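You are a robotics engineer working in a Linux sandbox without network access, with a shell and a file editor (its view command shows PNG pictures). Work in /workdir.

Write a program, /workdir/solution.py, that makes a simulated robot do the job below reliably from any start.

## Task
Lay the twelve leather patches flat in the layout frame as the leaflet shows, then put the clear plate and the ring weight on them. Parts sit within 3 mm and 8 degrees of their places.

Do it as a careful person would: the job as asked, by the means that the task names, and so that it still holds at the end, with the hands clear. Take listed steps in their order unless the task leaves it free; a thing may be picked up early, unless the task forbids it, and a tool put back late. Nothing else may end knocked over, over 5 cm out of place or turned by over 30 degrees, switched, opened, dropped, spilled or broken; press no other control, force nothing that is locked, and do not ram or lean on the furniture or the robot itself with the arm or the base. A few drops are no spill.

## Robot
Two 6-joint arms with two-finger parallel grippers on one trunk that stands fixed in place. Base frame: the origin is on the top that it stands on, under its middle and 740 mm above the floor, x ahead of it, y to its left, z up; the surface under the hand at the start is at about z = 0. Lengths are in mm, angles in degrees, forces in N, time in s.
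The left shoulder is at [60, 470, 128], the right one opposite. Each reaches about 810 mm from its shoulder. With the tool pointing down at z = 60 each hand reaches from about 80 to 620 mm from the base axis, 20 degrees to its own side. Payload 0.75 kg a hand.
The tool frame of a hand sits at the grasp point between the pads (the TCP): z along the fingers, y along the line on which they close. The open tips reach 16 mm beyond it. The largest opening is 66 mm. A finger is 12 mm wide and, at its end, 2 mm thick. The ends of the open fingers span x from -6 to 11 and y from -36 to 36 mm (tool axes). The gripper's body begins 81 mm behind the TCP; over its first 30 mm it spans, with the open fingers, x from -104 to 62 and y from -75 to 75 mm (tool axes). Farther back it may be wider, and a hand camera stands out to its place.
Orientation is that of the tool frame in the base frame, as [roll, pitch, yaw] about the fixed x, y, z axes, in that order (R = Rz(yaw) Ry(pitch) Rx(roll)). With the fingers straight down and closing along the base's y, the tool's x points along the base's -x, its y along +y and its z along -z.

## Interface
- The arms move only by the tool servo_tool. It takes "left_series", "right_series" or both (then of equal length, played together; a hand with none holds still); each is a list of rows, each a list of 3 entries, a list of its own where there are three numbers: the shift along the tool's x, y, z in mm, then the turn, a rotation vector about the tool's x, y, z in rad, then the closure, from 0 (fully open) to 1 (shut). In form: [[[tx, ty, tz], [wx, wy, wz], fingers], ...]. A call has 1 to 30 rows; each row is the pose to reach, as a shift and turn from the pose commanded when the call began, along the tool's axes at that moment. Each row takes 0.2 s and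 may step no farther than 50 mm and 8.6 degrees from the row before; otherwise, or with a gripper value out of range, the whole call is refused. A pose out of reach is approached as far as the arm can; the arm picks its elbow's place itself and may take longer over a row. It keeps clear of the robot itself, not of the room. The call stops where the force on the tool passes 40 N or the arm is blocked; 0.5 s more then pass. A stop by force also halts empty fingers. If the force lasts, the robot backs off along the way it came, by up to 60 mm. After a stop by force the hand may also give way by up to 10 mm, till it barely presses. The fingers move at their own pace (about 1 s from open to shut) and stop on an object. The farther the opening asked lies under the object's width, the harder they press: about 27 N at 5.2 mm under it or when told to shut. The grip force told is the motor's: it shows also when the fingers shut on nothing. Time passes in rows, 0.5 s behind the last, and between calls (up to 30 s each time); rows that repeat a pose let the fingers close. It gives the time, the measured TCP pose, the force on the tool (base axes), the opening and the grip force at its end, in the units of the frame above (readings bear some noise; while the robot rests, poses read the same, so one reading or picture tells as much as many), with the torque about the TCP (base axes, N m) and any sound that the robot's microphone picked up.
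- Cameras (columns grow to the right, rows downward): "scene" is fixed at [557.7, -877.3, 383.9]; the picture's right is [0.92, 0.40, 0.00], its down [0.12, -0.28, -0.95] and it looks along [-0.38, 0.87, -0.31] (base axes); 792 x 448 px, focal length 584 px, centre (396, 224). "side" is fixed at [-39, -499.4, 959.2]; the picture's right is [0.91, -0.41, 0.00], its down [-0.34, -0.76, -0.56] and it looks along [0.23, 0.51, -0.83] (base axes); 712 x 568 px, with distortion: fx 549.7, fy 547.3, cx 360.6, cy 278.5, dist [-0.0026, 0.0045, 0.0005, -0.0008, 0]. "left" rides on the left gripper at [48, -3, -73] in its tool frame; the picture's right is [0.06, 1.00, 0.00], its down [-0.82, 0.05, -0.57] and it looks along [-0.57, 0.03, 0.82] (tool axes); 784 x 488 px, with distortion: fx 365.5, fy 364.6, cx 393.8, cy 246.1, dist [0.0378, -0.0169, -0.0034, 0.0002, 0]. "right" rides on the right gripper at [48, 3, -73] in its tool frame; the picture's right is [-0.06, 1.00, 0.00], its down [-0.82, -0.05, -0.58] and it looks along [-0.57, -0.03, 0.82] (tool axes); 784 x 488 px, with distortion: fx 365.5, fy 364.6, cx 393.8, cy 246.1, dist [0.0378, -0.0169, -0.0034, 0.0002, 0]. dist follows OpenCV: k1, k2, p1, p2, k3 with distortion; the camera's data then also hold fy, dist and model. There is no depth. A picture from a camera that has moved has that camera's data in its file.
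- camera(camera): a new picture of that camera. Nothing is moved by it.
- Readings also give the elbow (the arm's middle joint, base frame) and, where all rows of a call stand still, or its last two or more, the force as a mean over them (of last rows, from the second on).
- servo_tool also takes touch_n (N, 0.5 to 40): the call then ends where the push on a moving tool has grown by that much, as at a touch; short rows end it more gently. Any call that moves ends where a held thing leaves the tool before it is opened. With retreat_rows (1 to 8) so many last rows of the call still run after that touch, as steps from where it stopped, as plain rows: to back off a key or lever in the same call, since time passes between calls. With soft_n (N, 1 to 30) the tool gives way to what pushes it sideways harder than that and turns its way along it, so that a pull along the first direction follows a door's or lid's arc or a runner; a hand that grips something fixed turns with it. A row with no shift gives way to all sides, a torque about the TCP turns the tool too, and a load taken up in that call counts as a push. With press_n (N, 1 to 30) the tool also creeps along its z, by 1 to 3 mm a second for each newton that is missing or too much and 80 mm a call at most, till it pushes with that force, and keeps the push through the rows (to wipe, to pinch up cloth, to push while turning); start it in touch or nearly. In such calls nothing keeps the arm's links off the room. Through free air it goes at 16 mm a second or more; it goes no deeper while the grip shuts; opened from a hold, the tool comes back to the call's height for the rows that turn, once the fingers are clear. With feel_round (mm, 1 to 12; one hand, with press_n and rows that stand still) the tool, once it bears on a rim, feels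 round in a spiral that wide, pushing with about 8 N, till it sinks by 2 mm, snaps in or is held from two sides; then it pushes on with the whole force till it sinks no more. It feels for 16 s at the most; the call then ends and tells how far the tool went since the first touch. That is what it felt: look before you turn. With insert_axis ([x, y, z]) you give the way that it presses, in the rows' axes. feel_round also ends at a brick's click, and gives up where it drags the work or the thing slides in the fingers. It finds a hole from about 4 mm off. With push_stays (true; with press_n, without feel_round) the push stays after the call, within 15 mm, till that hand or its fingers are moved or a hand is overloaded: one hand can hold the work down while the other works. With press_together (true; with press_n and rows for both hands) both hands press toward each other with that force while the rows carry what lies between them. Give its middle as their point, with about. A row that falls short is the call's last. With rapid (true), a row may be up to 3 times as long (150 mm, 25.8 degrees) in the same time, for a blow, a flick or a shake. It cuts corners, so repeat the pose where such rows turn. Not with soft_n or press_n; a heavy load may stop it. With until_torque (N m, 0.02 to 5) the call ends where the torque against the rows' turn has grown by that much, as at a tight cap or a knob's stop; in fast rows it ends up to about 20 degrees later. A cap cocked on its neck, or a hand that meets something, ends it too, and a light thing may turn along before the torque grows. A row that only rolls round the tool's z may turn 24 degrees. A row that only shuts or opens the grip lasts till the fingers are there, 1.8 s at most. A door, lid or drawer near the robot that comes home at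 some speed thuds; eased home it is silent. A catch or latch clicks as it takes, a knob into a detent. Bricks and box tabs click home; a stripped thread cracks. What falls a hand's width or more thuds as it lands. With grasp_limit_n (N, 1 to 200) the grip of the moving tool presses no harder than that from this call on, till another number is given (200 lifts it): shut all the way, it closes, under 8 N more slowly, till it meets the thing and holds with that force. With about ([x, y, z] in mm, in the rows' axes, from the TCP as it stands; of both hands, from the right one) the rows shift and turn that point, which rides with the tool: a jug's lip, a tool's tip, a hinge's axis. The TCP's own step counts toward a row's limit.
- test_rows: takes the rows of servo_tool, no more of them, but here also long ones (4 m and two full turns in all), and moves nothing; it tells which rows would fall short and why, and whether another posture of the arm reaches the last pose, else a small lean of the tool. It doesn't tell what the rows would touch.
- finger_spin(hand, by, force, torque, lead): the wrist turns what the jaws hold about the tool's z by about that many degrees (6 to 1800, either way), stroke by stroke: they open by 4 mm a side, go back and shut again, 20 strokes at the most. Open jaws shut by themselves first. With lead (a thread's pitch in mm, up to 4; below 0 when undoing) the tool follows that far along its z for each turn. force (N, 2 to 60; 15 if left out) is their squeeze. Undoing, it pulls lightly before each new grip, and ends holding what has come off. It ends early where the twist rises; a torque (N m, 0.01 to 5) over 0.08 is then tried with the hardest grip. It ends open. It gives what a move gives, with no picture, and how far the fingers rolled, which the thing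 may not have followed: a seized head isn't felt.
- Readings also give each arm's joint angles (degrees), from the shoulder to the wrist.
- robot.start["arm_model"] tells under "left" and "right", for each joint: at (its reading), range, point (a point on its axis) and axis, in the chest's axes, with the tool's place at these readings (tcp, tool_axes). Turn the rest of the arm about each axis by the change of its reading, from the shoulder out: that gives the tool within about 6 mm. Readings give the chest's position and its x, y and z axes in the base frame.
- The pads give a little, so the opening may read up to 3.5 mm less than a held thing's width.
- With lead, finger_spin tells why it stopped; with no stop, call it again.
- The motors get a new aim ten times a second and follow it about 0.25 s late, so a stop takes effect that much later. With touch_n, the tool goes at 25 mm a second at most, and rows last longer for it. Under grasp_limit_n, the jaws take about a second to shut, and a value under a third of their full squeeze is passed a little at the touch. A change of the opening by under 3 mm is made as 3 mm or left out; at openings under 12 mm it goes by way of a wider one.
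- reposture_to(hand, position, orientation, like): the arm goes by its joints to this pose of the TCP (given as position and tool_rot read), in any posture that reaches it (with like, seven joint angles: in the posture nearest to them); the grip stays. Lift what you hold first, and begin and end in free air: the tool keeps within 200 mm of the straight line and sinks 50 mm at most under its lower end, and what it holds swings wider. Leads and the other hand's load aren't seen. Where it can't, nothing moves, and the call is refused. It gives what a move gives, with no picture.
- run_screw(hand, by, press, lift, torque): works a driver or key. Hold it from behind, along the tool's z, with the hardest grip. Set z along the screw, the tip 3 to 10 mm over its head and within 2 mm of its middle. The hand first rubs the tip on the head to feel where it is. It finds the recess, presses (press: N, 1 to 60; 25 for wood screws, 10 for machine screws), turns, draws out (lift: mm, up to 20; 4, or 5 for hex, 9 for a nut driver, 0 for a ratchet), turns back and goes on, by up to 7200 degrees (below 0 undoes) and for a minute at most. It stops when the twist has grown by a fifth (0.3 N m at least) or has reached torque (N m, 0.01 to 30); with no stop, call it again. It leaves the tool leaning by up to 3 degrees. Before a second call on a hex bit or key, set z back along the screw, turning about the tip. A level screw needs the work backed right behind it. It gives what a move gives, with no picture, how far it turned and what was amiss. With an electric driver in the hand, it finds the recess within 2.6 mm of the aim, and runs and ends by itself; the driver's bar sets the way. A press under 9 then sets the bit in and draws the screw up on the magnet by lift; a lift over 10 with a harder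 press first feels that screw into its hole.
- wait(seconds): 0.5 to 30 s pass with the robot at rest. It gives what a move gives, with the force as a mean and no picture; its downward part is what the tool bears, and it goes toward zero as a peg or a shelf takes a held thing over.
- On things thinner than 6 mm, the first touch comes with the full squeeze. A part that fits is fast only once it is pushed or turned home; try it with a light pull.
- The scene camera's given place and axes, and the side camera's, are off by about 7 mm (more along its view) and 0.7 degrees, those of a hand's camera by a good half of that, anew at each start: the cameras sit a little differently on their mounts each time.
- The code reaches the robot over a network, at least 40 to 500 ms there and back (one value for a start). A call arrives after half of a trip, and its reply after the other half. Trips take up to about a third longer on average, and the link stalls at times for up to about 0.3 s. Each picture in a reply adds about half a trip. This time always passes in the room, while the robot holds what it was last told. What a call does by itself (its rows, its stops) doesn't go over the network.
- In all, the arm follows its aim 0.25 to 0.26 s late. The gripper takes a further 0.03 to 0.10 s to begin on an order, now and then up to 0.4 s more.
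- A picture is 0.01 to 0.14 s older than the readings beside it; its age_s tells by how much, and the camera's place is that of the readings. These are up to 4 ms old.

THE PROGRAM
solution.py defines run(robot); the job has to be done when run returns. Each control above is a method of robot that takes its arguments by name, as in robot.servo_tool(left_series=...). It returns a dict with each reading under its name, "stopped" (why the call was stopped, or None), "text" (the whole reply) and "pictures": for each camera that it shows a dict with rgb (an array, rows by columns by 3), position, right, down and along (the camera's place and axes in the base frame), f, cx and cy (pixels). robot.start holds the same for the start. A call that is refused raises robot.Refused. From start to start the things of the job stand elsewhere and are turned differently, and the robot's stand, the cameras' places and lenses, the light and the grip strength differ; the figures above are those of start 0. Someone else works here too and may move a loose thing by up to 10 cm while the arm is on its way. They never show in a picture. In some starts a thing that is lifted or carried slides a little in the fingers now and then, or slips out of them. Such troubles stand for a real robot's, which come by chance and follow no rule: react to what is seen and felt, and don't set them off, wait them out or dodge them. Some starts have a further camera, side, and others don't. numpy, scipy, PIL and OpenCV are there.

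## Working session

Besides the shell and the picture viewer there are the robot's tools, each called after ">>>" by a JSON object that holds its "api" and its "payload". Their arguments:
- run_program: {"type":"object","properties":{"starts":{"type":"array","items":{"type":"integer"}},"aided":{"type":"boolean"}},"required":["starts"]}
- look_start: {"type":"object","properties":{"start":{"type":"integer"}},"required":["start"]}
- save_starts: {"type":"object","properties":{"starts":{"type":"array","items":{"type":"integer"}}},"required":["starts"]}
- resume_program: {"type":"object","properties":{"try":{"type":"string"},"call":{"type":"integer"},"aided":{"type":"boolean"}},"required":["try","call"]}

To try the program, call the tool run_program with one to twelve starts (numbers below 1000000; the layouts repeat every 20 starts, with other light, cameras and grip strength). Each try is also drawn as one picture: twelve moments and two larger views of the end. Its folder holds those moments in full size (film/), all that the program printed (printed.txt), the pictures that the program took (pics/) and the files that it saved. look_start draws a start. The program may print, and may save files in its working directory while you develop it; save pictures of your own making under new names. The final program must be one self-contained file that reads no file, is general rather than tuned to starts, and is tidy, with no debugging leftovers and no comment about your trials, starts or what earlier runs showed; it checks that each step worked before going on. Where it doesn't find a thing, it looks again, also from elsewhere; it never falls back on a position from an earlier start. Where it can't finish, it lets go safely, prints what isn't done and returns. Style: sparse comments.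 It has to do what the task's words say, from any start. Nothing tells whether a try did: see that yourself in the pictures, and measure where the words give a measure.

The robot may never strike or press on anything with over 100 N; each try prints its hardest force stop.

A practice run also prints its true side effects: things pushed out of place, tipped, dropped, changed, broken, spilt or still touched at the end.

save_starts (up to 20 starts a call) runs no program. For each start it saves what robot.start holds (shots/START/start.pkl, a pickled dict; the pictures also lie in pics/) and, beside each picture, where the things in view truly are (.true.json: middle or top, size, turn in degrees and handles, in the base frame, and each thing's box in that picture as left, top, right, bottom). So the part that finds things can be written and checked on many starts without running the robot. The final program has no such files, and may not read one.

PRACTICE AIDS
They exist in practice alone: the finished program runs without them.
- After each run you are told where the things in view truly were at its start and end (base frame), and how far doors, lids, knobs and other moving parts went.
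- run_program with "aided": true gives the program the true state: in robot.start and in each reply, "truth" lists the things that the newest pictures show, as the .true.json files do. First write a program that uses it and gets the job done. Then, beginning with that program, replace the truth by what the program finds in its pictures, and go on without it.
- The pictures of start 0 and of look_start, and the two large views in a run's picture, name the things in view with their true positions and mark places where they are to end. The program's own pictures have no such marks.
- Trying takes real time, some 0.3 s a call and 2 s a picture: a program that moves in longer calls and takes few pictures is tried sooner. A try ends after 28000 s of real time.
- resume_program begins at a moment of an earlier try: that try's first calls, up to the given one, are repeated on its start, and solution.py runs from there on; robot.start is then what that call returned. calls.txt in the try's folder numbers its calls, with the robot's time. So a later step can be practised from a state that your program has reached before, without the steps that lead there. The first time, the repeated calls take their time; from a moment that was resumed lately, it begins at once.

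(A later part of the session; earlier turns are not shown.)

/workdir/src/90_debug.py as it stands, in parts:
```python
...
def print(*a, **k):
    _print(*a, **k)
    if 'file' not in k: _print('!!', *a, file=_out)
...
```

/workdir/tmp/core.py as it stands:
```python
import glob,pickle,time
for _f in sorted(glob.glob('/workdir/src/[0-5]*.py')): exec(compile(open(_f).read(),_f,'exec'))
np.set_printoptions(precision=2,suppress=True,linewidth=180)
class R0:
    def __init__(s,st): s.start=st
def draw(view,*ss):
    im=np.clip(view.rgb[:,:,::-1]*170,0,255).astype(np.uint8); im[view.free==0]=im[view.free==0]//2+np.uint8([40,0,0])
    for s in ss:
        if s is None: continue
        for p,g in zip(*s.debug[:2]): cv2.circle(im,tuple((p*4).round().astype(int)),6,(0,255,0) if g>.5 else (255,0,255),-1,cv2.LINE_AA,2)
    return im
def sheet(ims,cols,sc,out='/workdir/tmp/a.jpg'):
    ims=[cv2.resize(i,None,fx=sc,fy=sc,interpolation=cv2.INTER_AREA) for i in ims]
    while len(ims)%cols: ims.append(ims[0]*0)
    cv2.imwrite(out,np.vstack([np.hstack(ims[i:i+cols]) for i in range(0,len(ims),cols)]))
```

```bash
cd /workdir && cp solution.py tmp/bak/solution_046.py && cat src/20_vision.py
```

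```text
# ---------------------------------------------------------------- pictures

# Colours as (log red/green, log blue/green), less the same for the wood of the table. Glare makes leather paler.
SHADES = [("wood", 0, .02), ("rim", .11, -.17), ("rib", .7, .52), ("neutral", -.16, .29), ("blue", -.5, .5),
          ("brown", .23, -.07), ("red", .7, .2)]
PALE_SHADES = [("brown", .15, .1), ("red", .48, .2)]


def chroma(rgb):
    logs = np.log(rgb + .02)
    return logs[..., ::2] - logs[..., 1:2]


def tint(rgb):
    """A grey picture in which the clear plate is a little brighter than what lies behind it."""
    return chroma(rgb) @ np.float32([[-2.3] * 3, [.35] * 3])


def sample(image, px):
    px = px.astype(np.float32)
    return cv2.remap(image, px[..., 0], px[..., 1], cv2.INTER_LINEAR, borderMode=cv2.BORDER_REPLICATE)


class View:
    """A picture of a hand camera. free marks the pixels that neither the fingers nor their load hide."""

    def __init__(self, picture, arm):
        self.arm, self.shades = arm, SHADES
        self.focal = np.array([picture["f"], picture.get("fy", picture["f"])])
        self.centre = np.array([picture["cx"], picture["cy"]])
        self.dist = picture.get("dist", np.zeros(5))
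        self.rgb = cv2.GaussianBlur(picture["rgb"].astype(np.float32) / 255, (0, 0), .7)
        self.free = np.zeros(self.rgb.shape[:2], np.uint8)
        self.free[4:-4, 4:-4] = 1
        for outer, *tip, inner in finger_corners(arm.opening + 1):
            out = [0, np.sign(outer[1]), 0]
            far = [outer + np.multiply(out, 30) + [6, 0, -15], outer + np.multiply(out, 70) + [6, 0, -15]]
            rim = self.pixels(carry(inv(arm.mount), [*far[::-1], outer, *tip, inner]))
            rim = np.vstack([rim, rim[-1] + 3 * (rim[-1] - rim[-2])])
            self.hide(np.vstack([rim, [rim[0, 0], rim[-1, 1]]]))
        self.bright = np.percentile(self.rgb[::4, ::4, 1][self.free[::4, ::4] > 0], 80)
        self.rgb /= self.bright

    @property
    def camera(self):
        return self.arm.camera

    def pixels(self, points):
        xy = np.clip(points[..., :2] / np.maximum(points[..., 2:], 1), -1.5, 1.5)
        x, y = xy[..., 0], xy[..., 1]
        k1, k2, p1, p2, k3 = self.dist
        r = x * x + y * y
        radial = 1 + r * (k1 + r * (k2 + r * k3))
        bent = [x * radial + 2 * p1 * x * y + p2 * (r + 2 * x * x), y * radial + p1 * (r + 2 * y * y) + 2 * p2 * x * y]
        return np.stack(bent, -1) * self.focal + self.centre

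    def project(self, points):
        return self.pixels(carry(inv(self.camera), points))

    def hide(self, polygon, margin=4):
        polygon = [polygon.round().astype(np.int32)]
        cv2.fillPoly(self.free, polygon, 0)
        cv2.polylines(self.free, polygon, True, 0, 2 * margin + 1)

    def without(self, thing, T):
        view = copy(self)
        view.free = self.free.copy()
        view.hide(cv2.convexHull(self.project(carry(T, thing.hull())).astype(np.float32))[:, 0])
        return view

    def in_glare(self):
        view = copy(self)
        view.shades = SHADES + PALE_SHADES
        return view

    def shows(self, px):
        return cv2.remap(self.free, *np.moveaxis(np.atleast_2d(px.T).T.astype(np.float32)[None], -1, 0),
                         cv2.INTER_NEAREST)[0] > 0

    def wood(self):
        return np.median(chroma(self.rgb[::4, ::4][self.free[::4, ::4] > 0]), 0)

    def shade(self, rgb, name):
        """How surely each colour is of the named shade rather than any other, from 0 to 1."""
        tone = chroma(rgb) - self.arm.wood
        far = np.array([norm(tone - np.float32(shade[1:]), axis=-1) for shade in self.shades])
        own = np.array([shade[0] == name for shade in self.shades])
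        return np.clip(.5 + (far[~own].min(0) - far[own].min(0)) / .12, 0, 1)

    def profiles(self, px, normal, reach, smear):
        """Colours across each edge point, in half pixels, averaged along the edge."""
        steps = np.arange(-reach, reach + .1, .5)
        across = px[:, None] + steps[:, None] * normal[:, None]
        slides = np.linspace(-smear, smear, 2 * int(smear / 1.5) + 1)
        return sum(sample(self.rgb, across + s * (normal[:, ::-1] * [1, -1])[:, None]) for s in slides) / len(slides)


class Sighting:
    """info: how well each direction of the pose was seen; pull: how the picture still pulls against the guess.

    share is the part of the thing's edges that was in view, agree the part of those that the picture bore out.
    """

    def __init__(self, T, info, pull, agree, share):
        self.pose, self.info, self.pull, self.agree, self.share = T, info, pull, agree, share

    def beats(self, agree, share):
        return self.agree > agree and self.share > share

    def merit(self):
        return self.agree - tilt_of(self.pose) / 100


def edge_candidates(view, thing, T, reach):
    """For each visible edge point: its pixel, normal and place, and the edges near it with their merits.

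    Where a wall is in view, an edge in the picture may be its foot or its top, so it counts as either.
    """
    eye = carry(inv(T), view.camera[:3, 3])
    edges = thing.outline(eye)
    wall_seen = ((eye - edges.foot) * edges.facing).sum(1) > 0
    points = carry(T, np.where(wall_seen[:, None], edges.foot, edges.top))
    px, top = view.project(points), view.project(carry(T, edges.top))
    normal = unit((view.project(points + edges.along @ T[:3, :3].T) - px)[:, ::-1] * [1, -1] + 1e-9)
    outward = view.project(points + edges.facing @ T[:3, :3].T) - px
    normal *= np.where((outward * normal).sum(1) < 0, -1, 1)[:, None]
    keep = view.shows(px) & view.shows(top)
    if keep.sum() < 20:
        return None
    px, top, normal, points, brighter, clear = (a[keep] for a in (px, top, normal, points, edges.brighter, edges.clear))
    crease = np.clip(((px - top) * normal).sum(1), 0, 20)[:, None]
    span = reach + int(crease.max()) + 4
    colours = view.profiles(px, normal, span, thing.smear)
    rise = np.gradient(np.where(clear[:, None, None], tint(colours), colours), axis=1) * 2
    strength = np.sqrt(norm(rise, axis=2))
    before, after = np.roll(strength, 1, 1), np.roll(strength, -1, 1)
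    place = np.arange(-span, span + .1, .5) + .25 * (before - after) / np.minimum(before + after - 2 * strength, -1e-6)
    strength *= np.where(rise[..., 1] * brighter[:, None] < 0, .2, 1)
    peaks = np.minimum(strength, np.where(clear, .27, 9)[:, None]) * (strength >= before) * (strength > after)
    own = np.interp(view.shade(colours, thing.colour), (0, 1), (thing.off_colour, 1)) if thing.colour else np.ones_like(peaks)

    def beside(values, by):
        columns = np.arange(values.shape[1]) + np.round(2 * by).astype(int)
        return np.take_along_axis(values, np.clip(columns + np.zeros((len(px), 1), int), 0, values.shape[1] - 1), 1)

    as_foot = peaks * beside(own, -crease - 2.5), beside(strength, -crease)
    as_top = peaks * beside(own, np.array(-2.5)) * .9 * (crease > 1) * (brighter[:, None] == 0), beside(strength, crease)
    offsets = np.hstack([place, place + crease])
    clarity = np.hstack([as_foot[0], as_top[0]]) * (abs(offsets) <= reach)
    merit = clarity * (1 + .5 * np.minimum(np.hstack([as_foot[1], as_top[1]]) / (clarity + 1e-6), 1))
    order = np.argsort(-merit, 1)[:, :8]
    return px, normal, points, keep.mean(), *(np.take_along_axis(a, order, 1) for a in (offsets, merit, clarity))


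def track(view, thing, guess, doubt, reaches=(12, 4, 3)):
    """Fit the thing's edges to the picture, starting from a guess with the covariance doubt."""
    shift, prior = np.zeros(6), inv(doubt)
    for reach in reaches:
        T = shifted(guess, shift)
        found = edge_candidates(view, thing, T, reach)
        if found is None:
            return None
        px, normal, points, share, offsets, merit, clarity = found
        moves = [np.broadcast_to(axis, points.shape) for axis in np.eye(3)]
        moves += [np.cross(axis * RAD, points - T[:3, 3]) for axis in np.eye(3)]
        J = np.stack([((view.project(points + .1 * m) - px) * normal).sum(1) * 10 for m in moves], 1)
        step, rows = np.zeros(6), np.arange(len(px))
        for width in np.geomspace(reach, max(reach / 5, .7), 7):
            best = np.argmax(merit * np.exp(-.5 * ((offsets - (J @ step)[:, None]) / (width + .7)) ** 2), 1)
            seen, clear = offsets[rows, best], np.clip((clarity[rows, best] - thing.faint) / .06, 0, 1)
            weight = clear / (1 + ((seen - J @ step) / width) ** 2) ** 2 / max(1, width / 2) ** 2
            info = J.T @ (J * weight[:, None])
            step = np.linalg.solve(info + prior, J.T @ (weight * seen) - prior @ shift)
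        good = clear * (abs(seen - J @ step) < np.maximum(1, .4 * view.focal[0] / norm(points - view.camera[:3, 3], axis=1)))
        shift = shift_between(guess, shifted(T, step))
    result = Sighting(shifted(guess, shift), info, prior @ shift, good.mean(), share)
    result.debug = (px + normal * np.clip(seen, -9, 9)[:, None], good, seen - J @ step, clarity[rows, best], points, normal)
    return result


def best_fit(view, thing, guess, *trials):
    """Track with ever looser doubts and wider reaches, till the picture bears the thing out well."""
    best = None
    for lit, (doubt, reaches) in product([view, view.in_glare()] if thing.colour else [view], trials):
        seen = track(lit, thing, guess, doubt, reaches)
        if seen and seen.beats(*thing.to_follow) and (best is None or seen.agree > best.agree + .1):
            best = seen
        if best and best.agree > .82:
            break
    return best


def search(view, thing, z, centre, radius, scales, keep=6):
    """The likeliest level poses of a thing with its foot at height z, from a top-down copy of the picture."""
    reach = int(norm(thing.corners, axis=1).max() * max(scales) / 2) + 5
    count = int(radius / 2)
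    axis = np.arange(-2 * (count + reach), 2 * (count + reach) + 1.)
    ground = np.stack(np.meshgrid(axis + centre[0], axis + centre[1], [z + thing.height], indexing="ij"), -1)[:, :, 0]
    px = view.project(ground).astype(np.float32)
    flat = sample(cv2.GaussianBlur(view.rgb, (0, 0), .8), px)
    free = cv2.remap(view.free, px[..., 0], px[..., 1], cv2.INTER_NEAREST)[::2, ::2] > 0
    dx, dy = (cv2.Sobel(flat, -1, *order) / 8 for order in ((0, 1), (1, 0)))
    layers = []
    for angle in np.arange(8) * np.pi / 8:
        c, s = np.float32(np.cos(angle)), np.float32(np.sin(angle))
        across = np.maximum(norm(dx * c + dy * s, axis=2) - norm(dy * c - dx * s, axis=2), 0)
        across = cv2.GaussianBlur(cv2.dilate(np.sqrt(np.minimum(across / .04, 1)), np.ones((3, 3))), (0, 0), 1.2)
        layers.append(np.where(free, across[::2, ::2], np.float32(.35)))
    edges = thing.outline(carry(inv(pose([*centre, z])), view.camera[:3, 3]))
    pick = np.flatnonzero(abs(edges.top[:, 2] - thing.height) < 3)[::max(1, len(edges.top) // thing.probes)]
    spots, facing = edges.top[pick, :2], np.arctan2(edges.facing[pick, 1], edges.facing[pick, 0])
    if thing.colour:
        shade = np.where(free, view.shade(flat[::2, ::2], thing.colour), .5).astype(np.float32)
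        layers += [shade, -shade / 2]
        outward = edges.facing[pick, :2]
        spots = np.vstack([spots, spots - 3 * outward, spots + 5 * outward])
    size = 2 * count + 1
    best, which, trials = np.full((size, size), -9, np.float32), np.zeros((size, size), int), []
    for scale in scales:
        for yaw in thing.yaws:
            kinds = np.round((facing + yaw * RAD) * 8 / np.pi).astype(int) % 8
            kinds = np.r_[kinds, np.repeat([8, 9], len(kinds))]
            total = np.zeros((size, size), np.float32)
            for (i, j), kind in zip(np.round(spots @ turn([0, 0, yaw])[:2, :2].T * scale / 2).astype(int) + reach, kinds):
                total += layers[kind][i:i + size, j:j + size]
            total /= len(facing)
            which[total > best] = len(trials)
            best = np.maximum(best, total)
            trials.append((scale, yaw))
    found, eye = [], view.camera[:3, 3]
    for _ in range(keep):
        i, j = np.unravel_index(best.argmax(), best.shape)
        scale, yaw = trials[which[i, j]]
        top = eye + ([centre[0] + 2 * (i - count), centre[1] + 2 * (j - count), z + thing.height] - eye) / scale
        if best[i, j] > thing.likely:
            found.append(level(top - [0, 0, thing.height], yaw))
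        best[max(i - 4, 0):i + 5, max(j - 4, 0):j + 5] = -9
    return found


def search_plate(view, plate, centre, radius, keep=4):
    """The likeliest poses of the plate: the head of its post is a bright disc, its outline a step in tint."""
    rgb = np.where(view.free[..., None] > 0, cv2.GaussianBlur(view.rgb, (0, 0), .8), np.float32(np.nan))
    grey, blue = tint(rgb)[..., 0], np.log(rgb[..., 2] + .02)
    axis, head = np.arange(-radius, radius + 1., 2), POST_HEAD[0][1]
    spots = np.stack(np.meshgrid(axis + centre[0], axis + centre[1], [plate.usual_z + head]), -1)[:, :, 0]
    rounds, discs = [[view.project(spots + [*p, 0]) for p in circle(r, 10)] for r in (4, 14)], 0
    for image in (grey, blue):
        inner, outer = (np.sort([sample(image, px) for px in points], 0) for points in rounds)
        discs = np.fmax(discs, inner[1] - outer[-2] + 0 * inner[-1])
    rim, facing = (rows[plate.edges.clear][::2] for rows in (plate.edges.top - [0, 0, head], plate.edges.facing))
    tilts = [(a, b) for a, b in product(range(-15, 16, 5), repeat=2) if norm([a, b]) < 16]
    turns = np.array([turn([*tilt, 0]) @ turn([0, 0, yaw]) for tilt in tilts for yaw in range(0, 180, 3)])
    eye, found = view.camera[:3, 3], []
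    for _ in range(keep):
        i, j = np.unravel_index(discs.argmax(), discs.shape)
        if discs[i, j] < .07:
            break
        discs[max(i - 8, 0):i + 9, max(j - 8, 0):j + 9] = 0
        ray, trials = (spots[i, j] - eye) / (spots[i, j, 2] - eye[2]), []
        for top in (eye + ray * (z + head - eye[2]) for z in range(0, 36, 7)):
            inside, outside = (sample(grey, view.project(top + (rim + by * facing) @ turns.swapaxes(1, 2))) for by in (-4, 4))
            scores = np.nan_to_num(np.exp(-((inside - outside - .13) / .09) ** 2) - .3).mean(1) + turns[:, 2, 2]
            trials.append((scores.max(), pose(top, turns[scores.argmax()]) @ pose([0, 0, -head])))
        found.append(max(trials, key=lambda trial: trial[0])[1])
    return found


def find_mount(picture, arm):
    """The camera's true place on the hand, from the outline of the open fingers."""
    view = View(picture, arm)
    view.rgb = np.log(view.rgb.mean(2) + .1)
    points, along = [], []
    for (e, d, a, b, c), side in zip(finger_corners(arm.opening), (1, -1)):
        for p, q in ((e, d), (a, b), (b, c)):
            points += [p + (q - p) * f for f in np.linspace(.12, .88, 12)]
            along += [unit(q - p) * side] * 12
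    points, along = np.array(points), np.array(along)

    def outline(shift):
        T = inv(shifted(arm.mount, shift))
        px = view.pixels(carry(T, points))
        return px, unit((view.pixels(carry(T, points + along)) - px)[:, ::-1] * [-1, 1])

    def contrast(shift):
        px, normal = outline(shift)
        outside, inside = sample(view.rgb, np.array([px + 5 * normal, px - 5 * normal]))
        return np.clip(outside - inside, 0, .5).mean()

    axis = np.arange(-14, 14.1, 2)
    shift = max((np.r_[x, y, z, 0, 0, 0] for x in axis for y in axis for z in axis), key=contrast)
    view.rgb, prior = np.exp(view.rgb), inv(spread(5, 5, .3, .3))
    for reach in (10, 6, 4, 3, 3):
        px, normal = outline(shift)
        J = np.stack([((outline(shift + .01 * e)[0] - px) * normal).sum(1) * 100 for e in np.eye(6)], 1)
        grey = view.profiles(px, normal, reach + 1, 2)
        rise, rows = grey[:, 2:] - grey[:, :-2], np.arange(len(px))
        best = np.argmax(rise[:, 1:-1], 1) + 1
        a, b, c = (rise[rows, best + i] for i in (-1, 0, 1))
        seen = (best - 1) / 2 - reach + np.clip(.25 * (a - c) / np.minimum(a - 2 * b + c, -1e-6), -.5, .5)
        step = np.zeros(6)
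        for width in np.geomspace(reach, reach / 6, 5):
            weight = 4 / (1 + ((seen - J @ step) / width) ** 2) ** 2
            step = np.linalg.solve(J.T @ (J * weight[:, None]) + prior, J.T @ (weight * seen) - prior @ shift)
        shift = shift + step
    return shifted(arm.mount, shift)
```

```bash
cd /workdir && cat src/30_arm.py
```

```text
# ---------------------------------------------------------------- the arms

SHOULDER = np.array([60., 470., 128.])
UPPER_ARM, FOREARM, HAND = np.array([59.55, 0, 300.]), 300., 199.8
UPPER_LEAN = np.arctan2(UPPER_ARM[0], UPPER_ARM[2])
STRAIGHT = UPPER_LEAN / RAD
TOOL_AXES = np.array([[0, 0, 1.], [0, 1, 0], [-1, 0, 0]])
BACK_ROOM, ELBOW_STOP, LONG_LEVER = 103., 147.5, 480.
# An arm's errors: six joint offsets, six ways to flex, a shift of the camera, a move of the shoulder.
ARM_DOUBT = np.r_[[2.] * 6, [.9] * 6, [.35] * 3, [.15] * 3, [.8] * 3]


def forward(q, side):
    """The tool's pose at six joint angles; side is 1 for the left arm and -1 for the right one."""
    R = turn([0, 0, -side * q[0]]) @ turn([0, q[1], 0])
    elbow = SHOULDER * [1, side, 1] + R @ UPPER_ARM
    R = R @ turn([0, q[2] - 90, 0])
    wrist = elbow + R[:, 0] * FOREARM
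    R = R @ turn([-side * q[3], 0, 0]) @ turn([0, q[4], 0]) @ turn([-side * q[5], 0, 0])
    return pose(wrist + R[:, 0] * HAND, R @ TOOL_AXES)


def backward(T, side):
    wrist = T[:3, 3] - T[:3, 2] * HAND - SHOULDER * [1, side, 1]
    upper, out = norm(UPPER_ARM), norm(wrist[:2])
    bend = np.arccos(np.clip((wrist @ wrist - upper ** 2 - FOREARM ** 2) / (2 * upper * FOREARM), -1, 1))
    swing = np.arctan2(wrist[1], wrist[0]) / RAD
    lift = np.arctan2(out, wrist[2]) - np.arctan2(FOREARM * np.sin(bend), upper + FOREARM * np.cos(bend))
    M = (turn([0, 0, swing]) @ turn([0, (lift + bend) / RAD - 90, 0])).T @ T[:3, :3] @ TOOL_AXES.T
    rest = [lift - UPPER_LEAN, bend + UPPER_LEAN, -side * np.arctan2(M[1, 0], -M[2, 0]),
            np.arccos(np.clip(M[0, 0], -1, 1)), -side * np.arctan2(M[0, 1], M[0, 2])]
    return np.r_[-side * swing, np.array(rest) / RAD]


def joint_error(q, errors):
    upper, fore = np.sin(q[1] * RAD + UPPER_LEAN), np.sin((q[1] + q[2]) * RAD)
    hand = forward(np.r_[0, q[1:]], 1)[0, 2]
    flex = errors[6:12] * [upper, fore, hand, fore, hand, hand]
    return errors[:6] + [0, flex[:3].sum(), flex[3:5].sum(), 0, flex[5], 0]


def true_tool(q, side, errors):
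    return pose(errors[18:21]) @ forward(q + joint_error(q, errors), side)


def lever(q):
    return norm(UPPER_ARM) * np.sin(q[1] * RAD + UPPER_LEAN) + FOREARM * np.sin((q[1] + q[2]) * RAD)


class Joints:
    """How far the aim has to lead each joint: by its sag, and by its play in the way that it turns."""

    def __init__(self):
        self.ways = np.zeros(6)
        self.learnt = np.zeros((6, 2))
        self.P = np.tile(np.diag([.5, .1]) ** 2, (6, 1, 1))

    def lead(self, q, ways):
        play = np.array([.15, .3 + .0018 * lever(q), .4, .08, .22, .13])
        sag = np.array([0, .0025 * lever(q), .4, 0, 0, 0])
        return ways * np.maximum(play + self.learnt[:, 1], 0) + self.learnt[:, 0] - sag

    def unsettle(self, by):
        self.P += np.diag([.04 + by, .015 + by / 4]) ** 2

    def learn(self, miss):
        for j in np.flatnonzero(abs(self.ways) > .9):
            h = np.array([1, self.ways[j]])
            gain = self.P[j] @ h / (h @ self.P[j] @ h + .16 ** 2)
            self.learnt[j] = np.clip(self.learnt[j] + gain * miss[j], [-3, -.5], [3, 1])
            self.P[j] -= np.outer(gain, h @ self.P[j])


class Estimate:
    """A Kalman filter over the errors of both arms and the poses of the things."""

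    def __init__(self, things):
        self.things = things
        size = len(ARM_DOUBT)
        self.arm_slots = {1: slice(0, size), -1: slice(size, 2 * size)}
        for i, thing in enumerate(things):
            thing.slot = slice(2 * size + 6 * i, 2 * size + 6 * i + 6)
        self.forget()

    def forget(self):
        self.errors = np.zeros(2 * len(ARM_DOUBT))
        self.P = np.diag(np.r_[ARM_DOUBT, ARM_DOUBT, np.ones(6 * len(self.things))] ** 2)
        for thing in self.things:
            thing.pose, thing.lost = None, True

    def put(self, thing, T, doubt):
        thing.pose, thing.rest, thing.lost = T, None, False
        self.P[thing.slot], self.P[:, thing.slot] = 0, 0
        self.P[thing.slot, thing.slot] = doubt

    def loosen(self, thing, doubt):
        self.P[thing.slot, thing.slot] += doubt

    def effect(self, arm, point):
        """How each error of the arm shifts a point that rides with its camera."""
        H, errors, here = np.zeros((6, len(self.P))), arm.errors, pose(point)
        local = inv(arm.camera) @ here
        for i, step in enumerate(np.eye(len(errors)) * .01):
            H[:, arm.slot.start + i] = shift_between(here, arm.camera_with(errors + step) @ local) * 100
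        return H

    def expect(self, arm, thing):
        H = -self.effect(arm, thing.pose[:3, 3])
        H[:, thing.slot] = np.eye(6)
        return H, H @ self.P @ H.T + arm.unmodelled

    def tension(self, arm, thing, seen):
        H, S = self.expect(arm, thing)
        give = inv(np.eye(6) + seen.info @ S)
        return H, S, give, give @ (seen.pull + seen.info @ shift_between(thing.pose, seen.pose))

    def surprises(self, arm, thing, seen):
        _, S, _, force = self.tension(arm, thing, seen)
        return force @ S @ force > 30

    def learn(self, arm, thing, seen):
        H, _, give, force = self.tension(arm, thing, seen)
        gain = self.P @ H.T
        step = gain @ force
        self.P -= gain @ give @ seen.info @ gain.T
        self.P = (self.P + self.P.T) / 2
        self.P[arm.slot, arm.slot] += np.diag((ARM_DOUBT * .012) ** 2)
        self.errors += step[:len(self.errors)]
        for other in self.things:
            if other.pose is not None:
                other.pose = shifted(other.pose, step[other.slot])

    def reload(self, arm):
        """A change of load bends the arm anew."""
        self.P[arm.slot, arm.slot] += np.diag(np.r_[[0] * 6, [.4] * 6, [0] * 9] ** 2)


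def camera_pose(picture):
    axes = np.array([picture[k] for k in ("right", "down", "along")]).T
    return pose(picture["position"], Rotation.from_matrix(axes).as_matrix())


class Arm:
    """One arm. Its poses are true ones: the readings, corrected by the estimate of its errors.

    load is the thing in its fingers, and hold the pose of that thing in the tool frame.
    """

    def __init__(self, robot, name, estimate):
        self.robot, self.name, self.estimate = robot, name, estimate
        self.side = 1 if name == "left" else -1
        self.slot = estimate.arm_slots[self.side]
        self.read(robot.start)
        self.mount = inv(forward(self.q, self.side)) @ camera_pose(robot.start["pictures"][name])
        self.wood = np.zeros(2, np.float32)
        self.unmodelled = spread(.3, .3, .1, .1)
        self.aim, self.closure, self.joints = self.q.copy(), 0., Joints()
        self.load = self.hold = self.held_opening = self.known = None

    def read(self, reply):
        R = Rotation.from_euler("xyz", reply[self.name + "_tool_rot"], degrees=True).as_matrix()
        self.q = backward(pose(reply[self.name + "_position"], R), self.side)
        self.opening = reply[self.name + "_gripper_width"]
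        self.elbow = reply[self.name + "_joint angles"][3]

    @property
    def errors(self):
        return self.estimate.errors[self.slot]

    @property
    def tool(self):
        return true_tool(self.q, self.side, self.errors)

    def camera_with(self, errors):
        return true_tool(self.q, self.side, errors) @ shifted(self.mount, errors[12:18])

    @property
    def camera(self):
        key = self.errors.tobytes(), self.mount.tobytes(), self.q.tobytes()
        if self.known is None or self.known[0] != key:
            self.known = key, self.camera_with(self.errors)
        return self.known[1]

    def joints_for(self, T):
        true = q = backward(pose(-self.errors[18:21]) @ T, self.side)
        for _ in range(3):
            q = true - joint_error(q, self.errors)
        return q

    def strain(self, T, lift=0., heavy=False, bend=36.):
        """How awkward it is to hold the tool at T and up to lift above it; infinite where it is out of reach."""
        for q in (self.joints_for(raised(T, lift)), self.joints_for(T)):
            if not (q[2] > bend and 12 < q[4] < 120 and abs(q[3]) < 80 and abs(q[5]) < 166):
                return np.inf
        return abs(q[5]) / 40 + abs(q[3]) / 4 + max(50 - q[2], 0) / 3 + heavy * max(lever(q) - LONG_LEVER, 0) / 2

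    def lowest(self, T):
        """The height of the lowest point of the fingers and their load, with the tool at T."""
        points = [tip_corners(T, self.opening)]
        if self.load:
            points.append(carry(T @ self.hold, np.c_[self.load.corners, np.zeros(len(self.load.corners))]))
        return np.vstack(points)[:, 2].min()

    def at_height(self, T, z):
        return raised(T, z - self.lowest(T))

    def outward(self, T):
        return unit(np.r_[T[:2, 3] - SHOULDER[:2] * [1, self.side], 0])

    def within_reach(self, T, lean=0):
        """T, leaned in by so much at most and then drawn in, till the arm reaches it."""
        inward = -self.outward(T)
        while self.joints_for(T)[2] < 40:
            T, lean = leaned(T, inward, 1) if lean > 0 else pose(5 * inward) @ T, lean - 1
        return T

    def eased(self, T):
        """T, leaned out till the elbow is off its stop and clear of the wall behind."""
        outward = self.outward(T)
        for _ in range(70):
            swing, lift, elbow = self.joints_for(T)[:3] * RAD
            behind = (20 - UPPER_ARM[2] * np.sin(lift)) * np.sin(swing) + 30 * np.cos(swing)
            if behind < BACK_ROOM and elbow < ELBOW_STOP * RAD:
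                break
            T = leaned(T, outward, .5)
        return T

    def call(self, control, **arguments):
        try:
            reply = getattr(self.robot, control)(**arguments)
        except self.robot.Refused as refusal:
            raise Trouble("%s arm: %s" % (self.name, refusal)) from None
        self.read(reply)
        return reply

    def series(self, aims):
        origin = inv(forward(self.aim, self.side))
        rows = [origin @ forward(q, self.side) for q in aims]
        return {self.name + "_series": [[T[:3, 3].tolist(), (turn_of(T[:3, :3]) * RAD).tolist(), self.closure] for T in rows]}

    def clears_trunk(self, T):
        """Whether the tool can go down to T, and a little nearer to the trunk."""
        near = pose(-4 * unit(T[:3, 3] * [1, 1, 0]) - [0, 0, 4]) @ T
        aims = [*np.linspace(self.aim, self.joints_for(raised(near, 90)), 5)[1:], self.joints_for(near)]
        return "fall short" not in self.robot.test_rows(**self.series(aims))["text"]

    def send(self, aims, **options):
        reply = self.call("servo_tool", **self.series(aims), **options)
        self.aim = aims[-1]
        if reply["stopped"]:
            self.aim = self.q.copy()
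            self.joints.unsettle(1.)
            raise Trouble("%s arm: %s" % (self.name, reply["stopped"]))

    def follow(self, path, ways=None, touching=False):
        """Run through joint angles, aiming beyond them by the play and the sag of the joints."""
        ways, last, aims = self.joints.ways if ways is None else ways, self.q, [self.aim]
        self.joints.unsettle(.012 * abs(path[-1] - self.q)[:5].max())
        for q in path:
            ways = np.clip(ways + (q - last) / .05, -1, 1)
            aim, last = q + self.joints.lead(q, ways), q
            gap = shift_between(forward(aims[-1], self.side), forward(aim, self.side))
            parts = int(max(norm(gap[:3]) / 45, norm(gap[3:]) / 8)) + 1
            aims += list(np.linspace(aims[-1], aim, parts + 1)[1:])
        for i in range(1, len(aims), 30):
            self.send(aims[i:i + 30])
        self.joints.ways = ways
        if not touching:
            self.joints.learn(last - self.q)

    def go_to(self, q):
        """Set the aim anew, in absolute terms."""
        goal = forward(q, self.side)
        angles = Rotation.from_matrix(goal[:3, :3]).as_euler("xyz", degrees=True)
        self.call("reposture_to", hand=self.name, position=goal[:3, 3].tolist(), orientation=angles.tolist())
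        self.aim = q

    def fold(self):
        """Bend a stretched arm. Its elbow gives way in the right direction only while it is lowered briskly."""
        swing, slant, roll = self.q[0], self.q[1] + (self.q[2] - STRAIGHT) / 2, self.q[5]

        def posture(lower, bend):
            lift, elbow = slant + lower - bend / 2, STRAIGHT + bend
            return np.array([swing, lift, elbow, 0, 180 - lift - elbow, roll])

        for attempt in range(10):
            with suppress(Trouble):
                if self.elbow < STRAIGHT + 2:
                    self.send([posture(0, 0)] * min(attempt, 4) + [posture(4, 0), posture(8, 3), posture(9, 8)])
                    self.go_to(posture(8, 8))
                if self.elbow > STRAIGHT + 1:
                    self.send([posture(4, 12), posture(6, 24), posture(6, 34)])
            if self.elbow > STRAIGHT + 15:
                return
            self.go_to(posture(0, 6))
        raise Trouble("the %s arm stays stretched" % self.name)

    def move(self, *goals, step=28., touching=False):
        """Straight lines through the goals, the wrist rolling by the way that is open to it."""
        path, here, q0 = [], self.tool, self.q
        step = min(step, 14.) if self.burdened() else step
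        for goal in map(self.eased, goals):
            if np.isinf(self.strain(goal, bend=27)):
                raise Trouble("the %s arm cannot reach %s" % (self.name, goal[:3, 3].round()))
            q1 = self.joints_for(goal)
            lean = np.cross(here[:3, 2], goal[:3, 2])
            lean = lean * np.arcsin(min(norm(lean), 1)) / max(norm(lean), 1e-9) / RAD
            turning = norm(lean) + abs(q1[5] - q0[5] - q1[0] + q0[0]) + abs(q1[3] - q0[3]) / 2
            count = int(max(norm(goal[:3, 3] - here[:3, 3]) / step, turning / 5, abs(q1 - q0).max() / 6)) + 1
            for part in np.arange(1, count + 1) / count:
                q = self.joints_for(self.eased(shifted(here, np.r_[goal[:3, 3] - here[:3, 3], lean] * part)))
                path.append(np.r_[q[:5], q0[5] + (q1[5] - q0[5]) * part])
            here, q0 = goal, q1
        floor = min(self.tool[2, 3], here[2, 3]) - 12
        while len(path) > 1 and self.burdened() and not touching:
            self.follow([path.pop(0)])
            if self.tool[2, 3] < floor:
                raise Trouble("the %s arm sinks under its load" % self.name)
        self.follow(path, touching=touching)

    def burdened(self):
        """Whether the shoulder is near the most that it can lift."""
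        return self.load is not None and self.load.heavy and lever(self.q) > LONG_LEVER + 30

    def descend(self, goal, slack):
        """Go down to the goal, bearing only lightly on whatever the hand meets there."""
        for beyond in (.5, 2, 3.5):
            self.move(raised(goal, -beyond), step=8., touching=True)
            if self.tool[2, 3] - goal[2, 3] < slack:
                return
        raise Trouble("the %s hand met something on its way down" % self.name)

    def settle(self, goal, across=1., height=1., angle=1., tries=8, point=TIPS):
        """Correct by the readings till a point of the tool is at its place in the goal."""
        for attempt in range(tries + 1):
            miss = shift_between(self.tool @ pose(point), goal @ pose(point))
            if norm(miss[:2]) < across and abs(miss[2]) < height and abs(miss[5]) < angle and norm(miss[3:5]) < 1.2:
                return True
            if attempt == tries:
                return False
            q = self.by_wrist(miss, point)
            rest = shift_between(true_tool(q, self.side, self.errors) @ pose(point), goal @ pose(point))
            if abs(rest[2]) > height or norm(rest[3:5]) > 1:
                q = self.joints_for(goal)
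            self.follow([np.where(abs(q - self.q) < .06, self.q, q)], np.zeros(6))

    def by_wrist(self, miss, point):
        """Joint angles that mend a small miss with the wrist alone, which is finer than the arm."""
        here = self.tool @ pose(point)
        J = [shift_between(here, true_tool(self.q + e, self.side, self.errors) @ pose(point)) for e in np.eye(6)[3:] * .1]
        return self.q + np.r_[0, 0, 0, .1 * np.linalg.solve(np.array(J).T[[0, 1, 5]], miss[[0, 1, 5]])]

    def grip(self, opening, **options):
        self.closure = float(np.clip(1 - opening / FULL_OPENING, 0, 1))
        try:
            self.send([self.aim] * 2, **options)
        except Trouble:
            self.send([self.aim] * 2, **options)

    def look(self):
        return View(self.robot.camera(camera=self.name)["pictures"][self.name], self)

    def set_load(self, thing, hold=None):
        if (thing or self.load).heavy:
            self.joints.unsettle(.4)
            self.estimate.reload(self)
        self.load, self.hold, self.held_opening = thing, hold, self.opening
```

```bash
cd /workdir && cat src/90_debug.py | head -110; cat tmp/g.sh; cat tmp/res.py; cat tmp/chaos2.py; cat tmp/t43.py
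```

```text
# ================= debug wrapper
import pickle, traceback, sys, types, os, io, time
np.set_printoptions(precision=2, suppress=True, linewidth=200)
_run = run
RESUME = None
_out = io.StringIO()
def D(*a): print(*a, file=_out)
_print = print
def print(*a, **k):
    _print(*a, **k)
    if 'file' not in k: _print('!!', *a, file=_out)
class _Log:
    def __init__(s, robot):
        s.r, s.start, s.Refused, s.log, s.n, s.t = robot, robot.start, robot.Refused, [], 0, 0
        s.log.append(('start', None, s.strip(robot.start)))
    def strip(s, d):
        d = dict(d); d['pictures'] = {k: {a: b for a, b in v.items() if a != 'rgb'} for k, v in d.get('pictures', {}).items()}; d.pop('text', None)
        return d
    def __getattr__(s, name):
        def f(**kw):
            d = getattr(s.r, name)(**kw); s.n += 1; s.log.append((name, kw, s.strip(d))); s.t = d.get('t', s.t)
            if name == 'camera': D('      [pic %d %s]' % (s.n, kw['camera']))
            elif d.get('stopped'): D('      [call %d] %s' % (s.n, d['stopped']))
            if d.get('sound') or 'thud' in d.get('text', ''): D('      [call %d] sound' % s.n, d.get('sound'))
            return d
        return f
class _P(pickle.Pickler):
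    def persistent_id(s, o):
        if isinstance(o, _Log): return 'robot'
        if isinstance(o, type) and globals().get(o.__name__) is o and o.__module__ == __name__: return o.__name__
def _load(path, robot=None):
    class U(pickle.Unpickler):
        def persistent_load(s, k): return robot if k == 'robot' else globals()[k]
    return U(open(path, 'rb')).load()
def _wrap(cls, name, before=None, after=None):
    f = getattr(cls, name)
    def g(self, *a, **k):
        n = self.robot.n
        if before: before(self, *a, **k)
        r = f(self, *a, **k)
        if after: after(self, r, n, *a, **k)
        return r
    setattr(cls, name, g)
def _p6(T): return shift_between(pose(), T)
def _after_settle(self, ok, n, goal, *a, **k):
    p = pose(k.get('point', TIPS)); D('      settle', ok, self.robot.n - n, shift_between(self.tool @ p, goal @ p))
_wrap(Arm, 'settle', after=_after_settle)
_wrap(Arm, 'descend', after=lambda s, r, n, goal, slack: D('      descend', s.robot.n - n, shift_between(s.tool, goal)))
_wrap(Arm, 'grip', after=lambda s, r, n, o, **k: D('      grip', round(o, 1), '->', s.opening))
def _ck(self, part):
    D('STEP', part.name, 'call', self.robot.n, 't', self.robot.t); _P(open('ck_%d.pkl' % self.robot.n, 'wb')).dump(self)
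_wrap(Job, 'step', before=_ck)
for _n in ('fetch', 'deliver', 'set_down', 'check', 'nudge', 'find', 'thread', 'review', 'calibrate', 'survey', 'let_go', 'topple'):
    _wrap(Job, _n, before=lambda s, *a, _n=_n: D('  ' + _n, *[getattr(x, 'name', '') for x in a]))
_wrap(Job, 'plan', after=lambda s, r, n, p: D('    plan', r[0].name, 'cost %.0f width %.1f play %.0f tilt %.0f yaw %.0f' % (r[1].cost, r[1].width, r[1].play, 180 - tilt_of(r[1].tool), yaw_of(r[1].tool @ pose(R=DOWN))), 'at', _p6(p.pose)))
_wrap(Job, 'line_up', after=lambda s, r, n, arm, seat: D('    lined up', shift_between(r @ arm.hold, arm.tool @ arm.hold)))
_wrap(Job, 'survey', after=lambda s, r, n, arm: D('    found', [(t.name[:9], t.pose[:3, 3].round().tolist()) for t in [s.frame] + s.parts if not t.lost]))
_wrap(Job, 'accept', after=lambda s, r, n, v, t, seen: D('      ->', t.name, _p6(t.pose), 'seen-est', shift_between(t.pose, r)))
_said = {}
def _rec(self, trouble):
    k = str(trouble); _said[k] = _said.get(k, 0) + 1
    if _said[k] < 3: print('again (call %d):' % self.robot.n, k[:150])
    else: D('!! again', k)
_wrap(Job, 'recover', before=_rec)
_track, _views = track, []
PostHead.name = "post head"
def track(view, thing, guess, doubt, reaches=(12, 4, 3)):
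    r = _track(view, thing, guess, doubt, reaches)
    who = sys._getframe(1).f_code.co_name
    if who == 'best_fit': who = sys._getframe(2).f_code.co_name
    n = view.arm.robot.n
    if who not in ('detect', '<listcomp>', 'identify', 'plausible') or (r and r.agree > .78):
        D('      %s %s:' % (who, thing.name), r and 'agree %.2f share %.2f shift %s' % (r.agree, r.share, shift_between(guess, r.pose) if who not in ('detect', '<listcomp>') else _p6(r.pose).round()))
    if who not in ('detect', '<listcomp>', 'identify', 'plausible'):
        _views.append(dict(n=n, who=who, name=thing.name, guess=guess, doubt=doubt, reaches=reaches, cam=view.camera, tool=view.arm.tool, wood=view.arm.wood, mount=view.arm.mount, opening=view.arm.opening,
                           arm=view.arm.name, seen=r and (r.pose, r.agree, r.share, r.debug[0].astype(np.float32), r.debug[1].astype(np.float32))))
    return r
_L = []
def _truth(thing):
    tr = _L[0].log[-1][2].get('truth')
    if not tr: return ''
    tr = tr.get('things', tr) if isinstance(tr, dict) else tr
    key = 'leather' if isinstance(thing, Patch) else thing.name.split()[-1]
    t = min((t for t in tr if key in t['name']), key=lambda t: norm(np.array(t['centre'][:2]) - thing.pose[:2, 3]), default=None)
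    return t and 'TRUTH tilt %s z %s' % (t['tilt'], t['foot_top_z'])
for _c in (Patch, Plate, Ring):
    def _lw(self, rest, f=_c.lies_well):
        ok = f(self, rest); D('    REST', self.name, ok, shift_between(self.seats[0], rest), self.room(rest).min().round(2) if hasattr(self, 'room') else '', _truth(self)); return ok
    _c.lies_well = _lw
def run(robot):
    L = _Log(robot); _L[:] = [L]; t0 = time.process_time()
    try:
        if RESUME and not robot.start.get('t') == 0:
            path = RESUME if isinstance(RESUME, str) else RESUME[min(RESUME, key=lambda t: abs(t - robot.start['t']))]
            job = _load(path, L); L.n = int(path.split('ck_')[1][:-4]); L.log += [('skip', None, {})] * L.n
            Job.__new__ = lambda cls, *a: job; Job.__init__ = lambda s, r: None
            Job.wake = Job.calibrate = Job.survey = lambda s, *a: None
        _run(L)
    except Exception: traceback.print_exc(file=sys.stdout); traceback.print_exc(file=_out)
    finally:
        pickle.dump(L.log, open('log.pkl', 'wb')); pickle.dump(_views, open('views.pkl', 'wb')); open('dbg.txt', 'w').write(_out.getvalue())
        _print('cpu %.0f s, nudges %d' % (time.process_time() - t0, _out.getvalue().count('  nudge')))
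#!/bin/bash
# g.sh run pattern before after
grep -m1 -B${3:-15} -A${4:-15} -F "$2" /workdir/runs/$1*/dbg.txt | grep -v -E "^ +->|detect layout" | sed -E 's/ patch of column /_/; s/layout frame/frame/; s/ +/ /g; s/share/sh/; s/shift//; s/agree //' | cut -c1-150
# res.py run:call ... [+extra.py] -> builds solution.py that resumes from whichever matches
import sys,glob,os,re
M={}; extra=''
for a in sys.argv[1:]:
    if a[0]=='+': extra=open(a[1:]).read(); continue
    r,c=a.split(':'); d=glob.glob('/workdir/runs/'+r+'*')[0]; assert os.path.exists(d+'/ck_%s.pkl'%c)
    t=float([l for l in open(d+'/calls.txt') if l.split()[0]==c][0].split()[1]); assert all(abs(t-u)>2 for u in M); M[t]=d+'/ck_%s.pkl'%c
open('/workdir/tmp/e_res.py','w').write('RESUME=%r\n'%M+extra); os.system('/workdir/mk.sh tmp/e_res.py'); print(M)

# ======== staged troubles (practice only)
_rng = []
_done = set()
P_DROP, P_FRAME, P_PART, P_EARLY = dict(patch=.08, heavy=.15), dict(patch=.03, heavy=.2), dict(patch=.03, heavy=.2), dict(patch=.4, heavy=.85)
def _chance(job, what, part, P):
    if not _rng: _rng.append(np.random.default_rng(int(abs(job.robot.start['right_position'][0] * 1000 + job.robot.start['left_position'][1] * 10))))
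    if (what, part.name) in _done: return False
    _done.add((what, part.name))
    return _rng[0].random() < P['heavy' if part.heavy else 'patch']
def _off(lo, hi):
    a = _rng[0].uniform(0, 2 * np.pi); return _rng[0].uniform(lo, hi) * np.array([np.cos(a), np.sin(a), 0])
def _c_deliver(job, arm):
    if _chance(job, 'early', arm.load, P_EARLY):
        way = unit((job.frame.pose - arm.tool)[:3, 3] * [1, 1, 0]) * _rng[0].uniform(0, 1) ** 1.5 * 170
        job.use(arm); job.travel(arm, pose(way) @ arm.tool)
        print('STAGED early drop', arm.load.name[:3], arm.load.name[-1], (arm.tool @ arm.hold)[:3, 3].round(), 'call', job.robot.n)
        arm.grip(arm.opening + 12); arm.grip(0)
        raise Trouble('the held thing left the tool')
    if _chance(job, 'frame', arm.load, P_FRAME):
        o = _off(15, 100); print('STAGED frame off by', o.round(), 'with', arm.load.name, 'call', job.robot.n)
        job.frame.pose = shifted(job.frame.pose, np.r_[o, 0, 0, _rng[0].uniform(-8, 8)])
def _c_fetch(job, part):
    if _chance(job, 'part', part, P_PART):
        o = _off(15, 100); print('STAGED', part.name, 'off by', o.round(), 'call', job.robot.n)
        part.pose = shifted(part.pose, np.r_[o, 0, 0, _rng[0].uniform(-15, 15)])
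def _c_line(job, arm, seat):
    part = arm.load
    if _chance(job, 'drop', part, P_DROP):
        o = _off(0, 90); o[1] = abs(o[1]) * arm.side
        arm.move(arm.within_reach(pose(o) @ arm.tool))
        print('STAGED drop', part.name, 'at', (arm.tool @ arm.hold)[:3, 3].round(), 'call', job.robot.n)
        arm.grip(arm.opening + 12); arm.grip(0)
        raise Trouble('the held thing left the tool')
_wrap(Job, 'deliver', before=_c_deliver); _wrap(Job, 'fetch', before=_c_fetch); _wrap(Job, 'line_up', before=_c_line)
exec(open('/workdir/tmp/core.py').read()); exec(open('/workdir/tmp/vw.py').read())
import sys; ims=[]
for a in sys.argv[1:]:
    d,n=a.split(':'); R=RV(d); ns=sorted(R.file); k=[x for x in ns if x>=int(n)][0]
    im=cv2.imread(R.file[k]); cv2.putText(im,'%s %d'%(d[-3:],k),(10,30),0,1,(0,255,255),2); ims.append(im)
sheet(ims,min(2,len(ims)),.8 if len(ims)>2 else 1)
```

```bash
cd /workdir && tmp/g.sh 045_start150 "again (call 105)" 14 4 | cut -c1-260; echo ------; tmp/g.sh 045_start156 "again (call 626)" 10 30 | cut -c1-240
```

```text
STEP grey_1 call 97 t 145.0
 fetch grey_1
 plan left cost 6 width 50.5 play 14 tilt 0 yaw 0 at [285.97 200.67 -3.36 0.22 -0.03 -11.91]
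 [pic 99 left]
 identify grey_1: 1.00 sh 1.00  [ 1.15 -0.53 2.91 -0.8 -0.58 0.05]
 identify black_2: 0.82 sh 1.00  [ 3.28 -0.94 -2.69 6.26 -15.04 5.75]
 identify black_2: 0.82 sh 1.00  [ 3.28 -0.94 -2.69 6.26 -15.04 5.75]
 sight grey_1: 1.00 sh 1.00  [ 1.13 -0.53 2.94 -0.75 -0.53 0.06]
 settle True 0 [ 1.37 1.27 -0.09 0.1 0.2 0.18]
 [pic 101 left]
 sight grey_1: 1.00 sh 1.00  [-0.08 0.15 0.14 0.42 0.31 0.09]
 [call 105] stopped in row 1 (left hand): the force on the tool passed its limit at 45 N (the readings are from after the stop); the commanded pose is
!! again (call 105): left arm: stopped in row 1 (left hand): the force on the tool passed its limit at 45 N (the readings are from after the stop); th
 grip 66.0 -> 65.9
STEP grey_1 call 107 t 158.6
 fetch grey_1
 plan left cost 21 width 50.5 play 14 tilt 0 yaw 0 at [286.86 200.2 -0.35 -0.08 -0.29 -11.74]
------
STEP clear plate call 619 t 815.8
!! STAGED early drop cle e [342. 222. 52.] call 621
 grip 29.4 -> 29.4
 grip 0 -> 17.4
!! again the held thing left the tool
STEP clear plate call 624 t 821.7
 deliver left
 [pic 626 left]
 look clear plate: 0.29 sh 0.22  [ 0.35 0.31 0.31 -0.03 0.03 -0. ]
 look clear plate: 0.32 sh 0.22  [-1.35 0.09 0.89 -1.95 1.36 -2.29]
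!! again (call 626): the clear plate is not seen in the hand
 let_go left
 set_down left
 descend 1 [ 0.22 -0.05 -2.82 0.28 -0.02 -0.35]
STEP clear plate call 633 t 832.6
 deliver left
 [pic 636 left]
 look clear plate: 0.12 sh 0.22  [-0.16 0.34 -0.28 -0.03 -0. -0.01]
 look clear plate: 0.39 sh 0.22  [-1.89 -3.88 2.86 -3.54 -1.83 -2.56]
!! again (call 636): the clear plate is not seen in the hand
 let_go left
 set_down left
 descend 1 [ 0.02 0.69 -1.18 0.2 0.1 0.13]
STEP clear plate call 643 t 845.5
 deliver left
 [pic 646 left]
 look clear plate: 0.26 sh 0.23  [ 0.2 -0.38 -0.52 0.04 0.05 0.02]
 look clear plate: 0.58 sh 0.27  [ -2.67 2.66 -11.08 2.06 4.36 5.58]
!! again the clear plate is not seen in the hand
 let_go left
 set_down left
 descend 1 [-0.44 0.83 -0.62 -0.19 0.25 0.22]
STEP clear plate call 653 t 858.4
 deliver left
 [pic 656 left]
 look clear plate: 0.27 sh 0.23  [ 0.51 -0.59 -0.71 -0.03 0.09 -0.33]
 look clear plate: 0.55 sh 0.27  [ -2.81 2.82 -10.39 1.81 4.24 5.46]
!! again the clear plate is not seen in the hand
 let_go left
 set_down left
 descend 1 [-0.97 -0.43 0.25 -0.01 0.12 0.02]
```

```bash
cd /workdir && tmp/g.sh 045_start150 "again (call 105)" 0 90 | grep -E "STEP|plan|call|settle|descend|grip|STAGED" | cut -c1-170 | head -50; sed -n 100,107p runs/045_start150/calls.txt | cut -c1-200; python - <<'E'
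import pickle,numpy as np
L=pickle.load(open('/workdir/runs/045_start150/log.pkl','rb'))
for i in range(99,108):
    n,kw,d=L[i]
    print(i,n,d.get('left_position'),d.get('left_contact_force'),d.get('left_gripper_width'),(kw or {}).get('left_series',[None])[-1] and np.round(kw['left_series'][-1][0],1), len((kw or {}).get('left_series',[])))
print([ (t['name'],t['centre'],t.get('size'),t.get('tilt')) for t in L[101][2]['truth'] if 'board' in t['name'] or 'frame' in t['name'] or abs(t['centre'][1]-200)<30])
E
python tmp/t43.py 045_start150:101 045_start156:626 045_start156:646 045_start149:120
```

```text
!! again (call 105): left arm: stopped in row 1 (left hand): the force on the tool passed its limit at 45 N (the readings are from after the stop); th
 grip 66.0 -> 65.9
STEP grey_1 call 107 t 158.6
 plan left cost 21 width 50.5 play 14 tilt 0 yaw 0 at [286.86 200.2 -0.35 -0.08 -0.29 -11.74]
 settle True 0 [-1.09 1.79 -1.7 0.19 0.09 0.17]
 [call 115] stopped in row 1 (left hand): the force on the tool passed its limit at 42 N (the readings are from after the stop); the commanded pose is
!! again (call 115): left arm: stopped in row 1 (left hand): the force on the tool passed its limit at 42 N (the readings are from after the stop); th
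 grip 66.0 -> 65.9
STEP grey_1 call 117 t 167.9
 plan left cost 26 width 50.5 play 4 tilt 0 yaw 0 at [286.87 200.2 -0.31 -0.1 -0.32 -11.77]
 settle True 0 [ 0.07 0.4 0.63 -0.18 -0.03 -0.86]
 [call 122] stopped in row 1 (left hand): the force on the tool passed its limit at 42 N (the readings are from after the stop); the commanded pose is
!! again (call 122): left arm: stopped in row 1 (left hand): the force on the tool passed its limit at 42 N (the readings are from after the stop); th
 grip 66.0 -> 65.9
STEP grey_1 call 124 t 175.3
 plan left cost 22 width 50.5 play 14 tilt 8 yaw 0 at [286.88 200.21 -0.3 -0.05 -0.27 -11.78]
 settle True 0 [ 0.5 -1.03 0.42 0.22 0.42 -0.2 ]
 [call 133] stopped in row 1 (left hand): the force on the tool passed its limit at 44 N (the readings are from after the stop); the commanded pose is
!! again (call 133): left arm: stopped in row 1 (left hand): the force on the tool passed its limit at 44 N (the readings are from after the stop); th
 grip 66.0 -> 65.9
STEP grey_1 call 135 t 185.6
 plan left cost 28 width 50.5 play 14 tilt 0 yaw 180 at [286.9 200.25 -0.32 -0.05 -0.3 -11.8 ]
 settle True 0 [ 0.7 -0.84 0.32 -0.41 -0.22 0. ]
 [call 142] stopped in row 1 (left hand): the force on the tool passed its limit at 48 N (the readings are from after the stop); the commanded pose is
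!! again (call 142): left arm: stopped in row 1 (left hand): the force on the tool passed its limit at 48 N (the readings are from after the stop); th
 grip 66.0 -> 65.9
STEP grey_1 call 144 t 201.5
 plan left cost 36 width 50.7 play 14 tilt 0 yaw -77 at [286.78 200.14 -0.36 -0.07 -0.34 -11.77]
 settle True 0 [-0.91 1.36 -0.5 0.18 0.21 -0.05]
 settle True 0 [0.04 0.4 0.33 0.15 0.25 0.14]
 descend 1 [ 0.52 0.36 -0.46 0.04 0.16 0.14]
 grip 0 -> 49.0
STEP grey_1 call 152 t 214.8
 settle True 6 [ 0.19 0.17 -1.14 -0.25 0.09 -0.29]
100 152.6 s servo_tool
101 152.7 s camera
102 153.6 s servo_tool
103 154.3 s servo_tool
104 155.1 s servo_tool
105 156.2 s servo_tool
106 157.6 s servo_tool
107 158.6 s servo_tool
99 camera None None None None 0
100 servo_tool [276.4, 194.5, 25.6] [0.2, 0.7, 5.6] 65.9 [ 2.9 -0.2 57.4] 4
101 camera None None None None 0
102 servo_tool [276.4, 194.5, 25.3] [-6.5, 4.0, 25.3] 65.5 [-1.2  2.3  7.1] 1
103 servo_tool [277.5, 194.5, 25.5] [-6.5, 0.8, 33.8] 65.9 [-0.6  1.3  3.2] 1
104 servo_tool [277.5, 194.3, 25.5] [-8.8, 4.6, 32.4] 65.9 [ 0.6 -0.2  2.5] 1
105 servo_tool [277.6, 194.3, 25.7] [1.4, -0.4, 5.8] 65.9 [-0.8  1.8  2.3] 1
106 servo_tool [279.3, 194.8, 71.5] [-0.6, 1.0, -3.5] 65.9 [ -7.3  -0.1 -54.9] 4
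107 servo_tool [279.4, 194.7, 72.0] [0.2, -0.2, -3.6] 65.9 [0. 0. 0.] 2
[('layout frame', [339.0, 32.0, 19.0], [250.0, 170.0, 37.0], 0), ('leather patch', [286.0, 196.0, 2.0], [50.0, 57.0, 4.0], 0), ('patch board', [369.0, 364.0, 11.0], [270.0, 305.0, 21.0], 0)]
```

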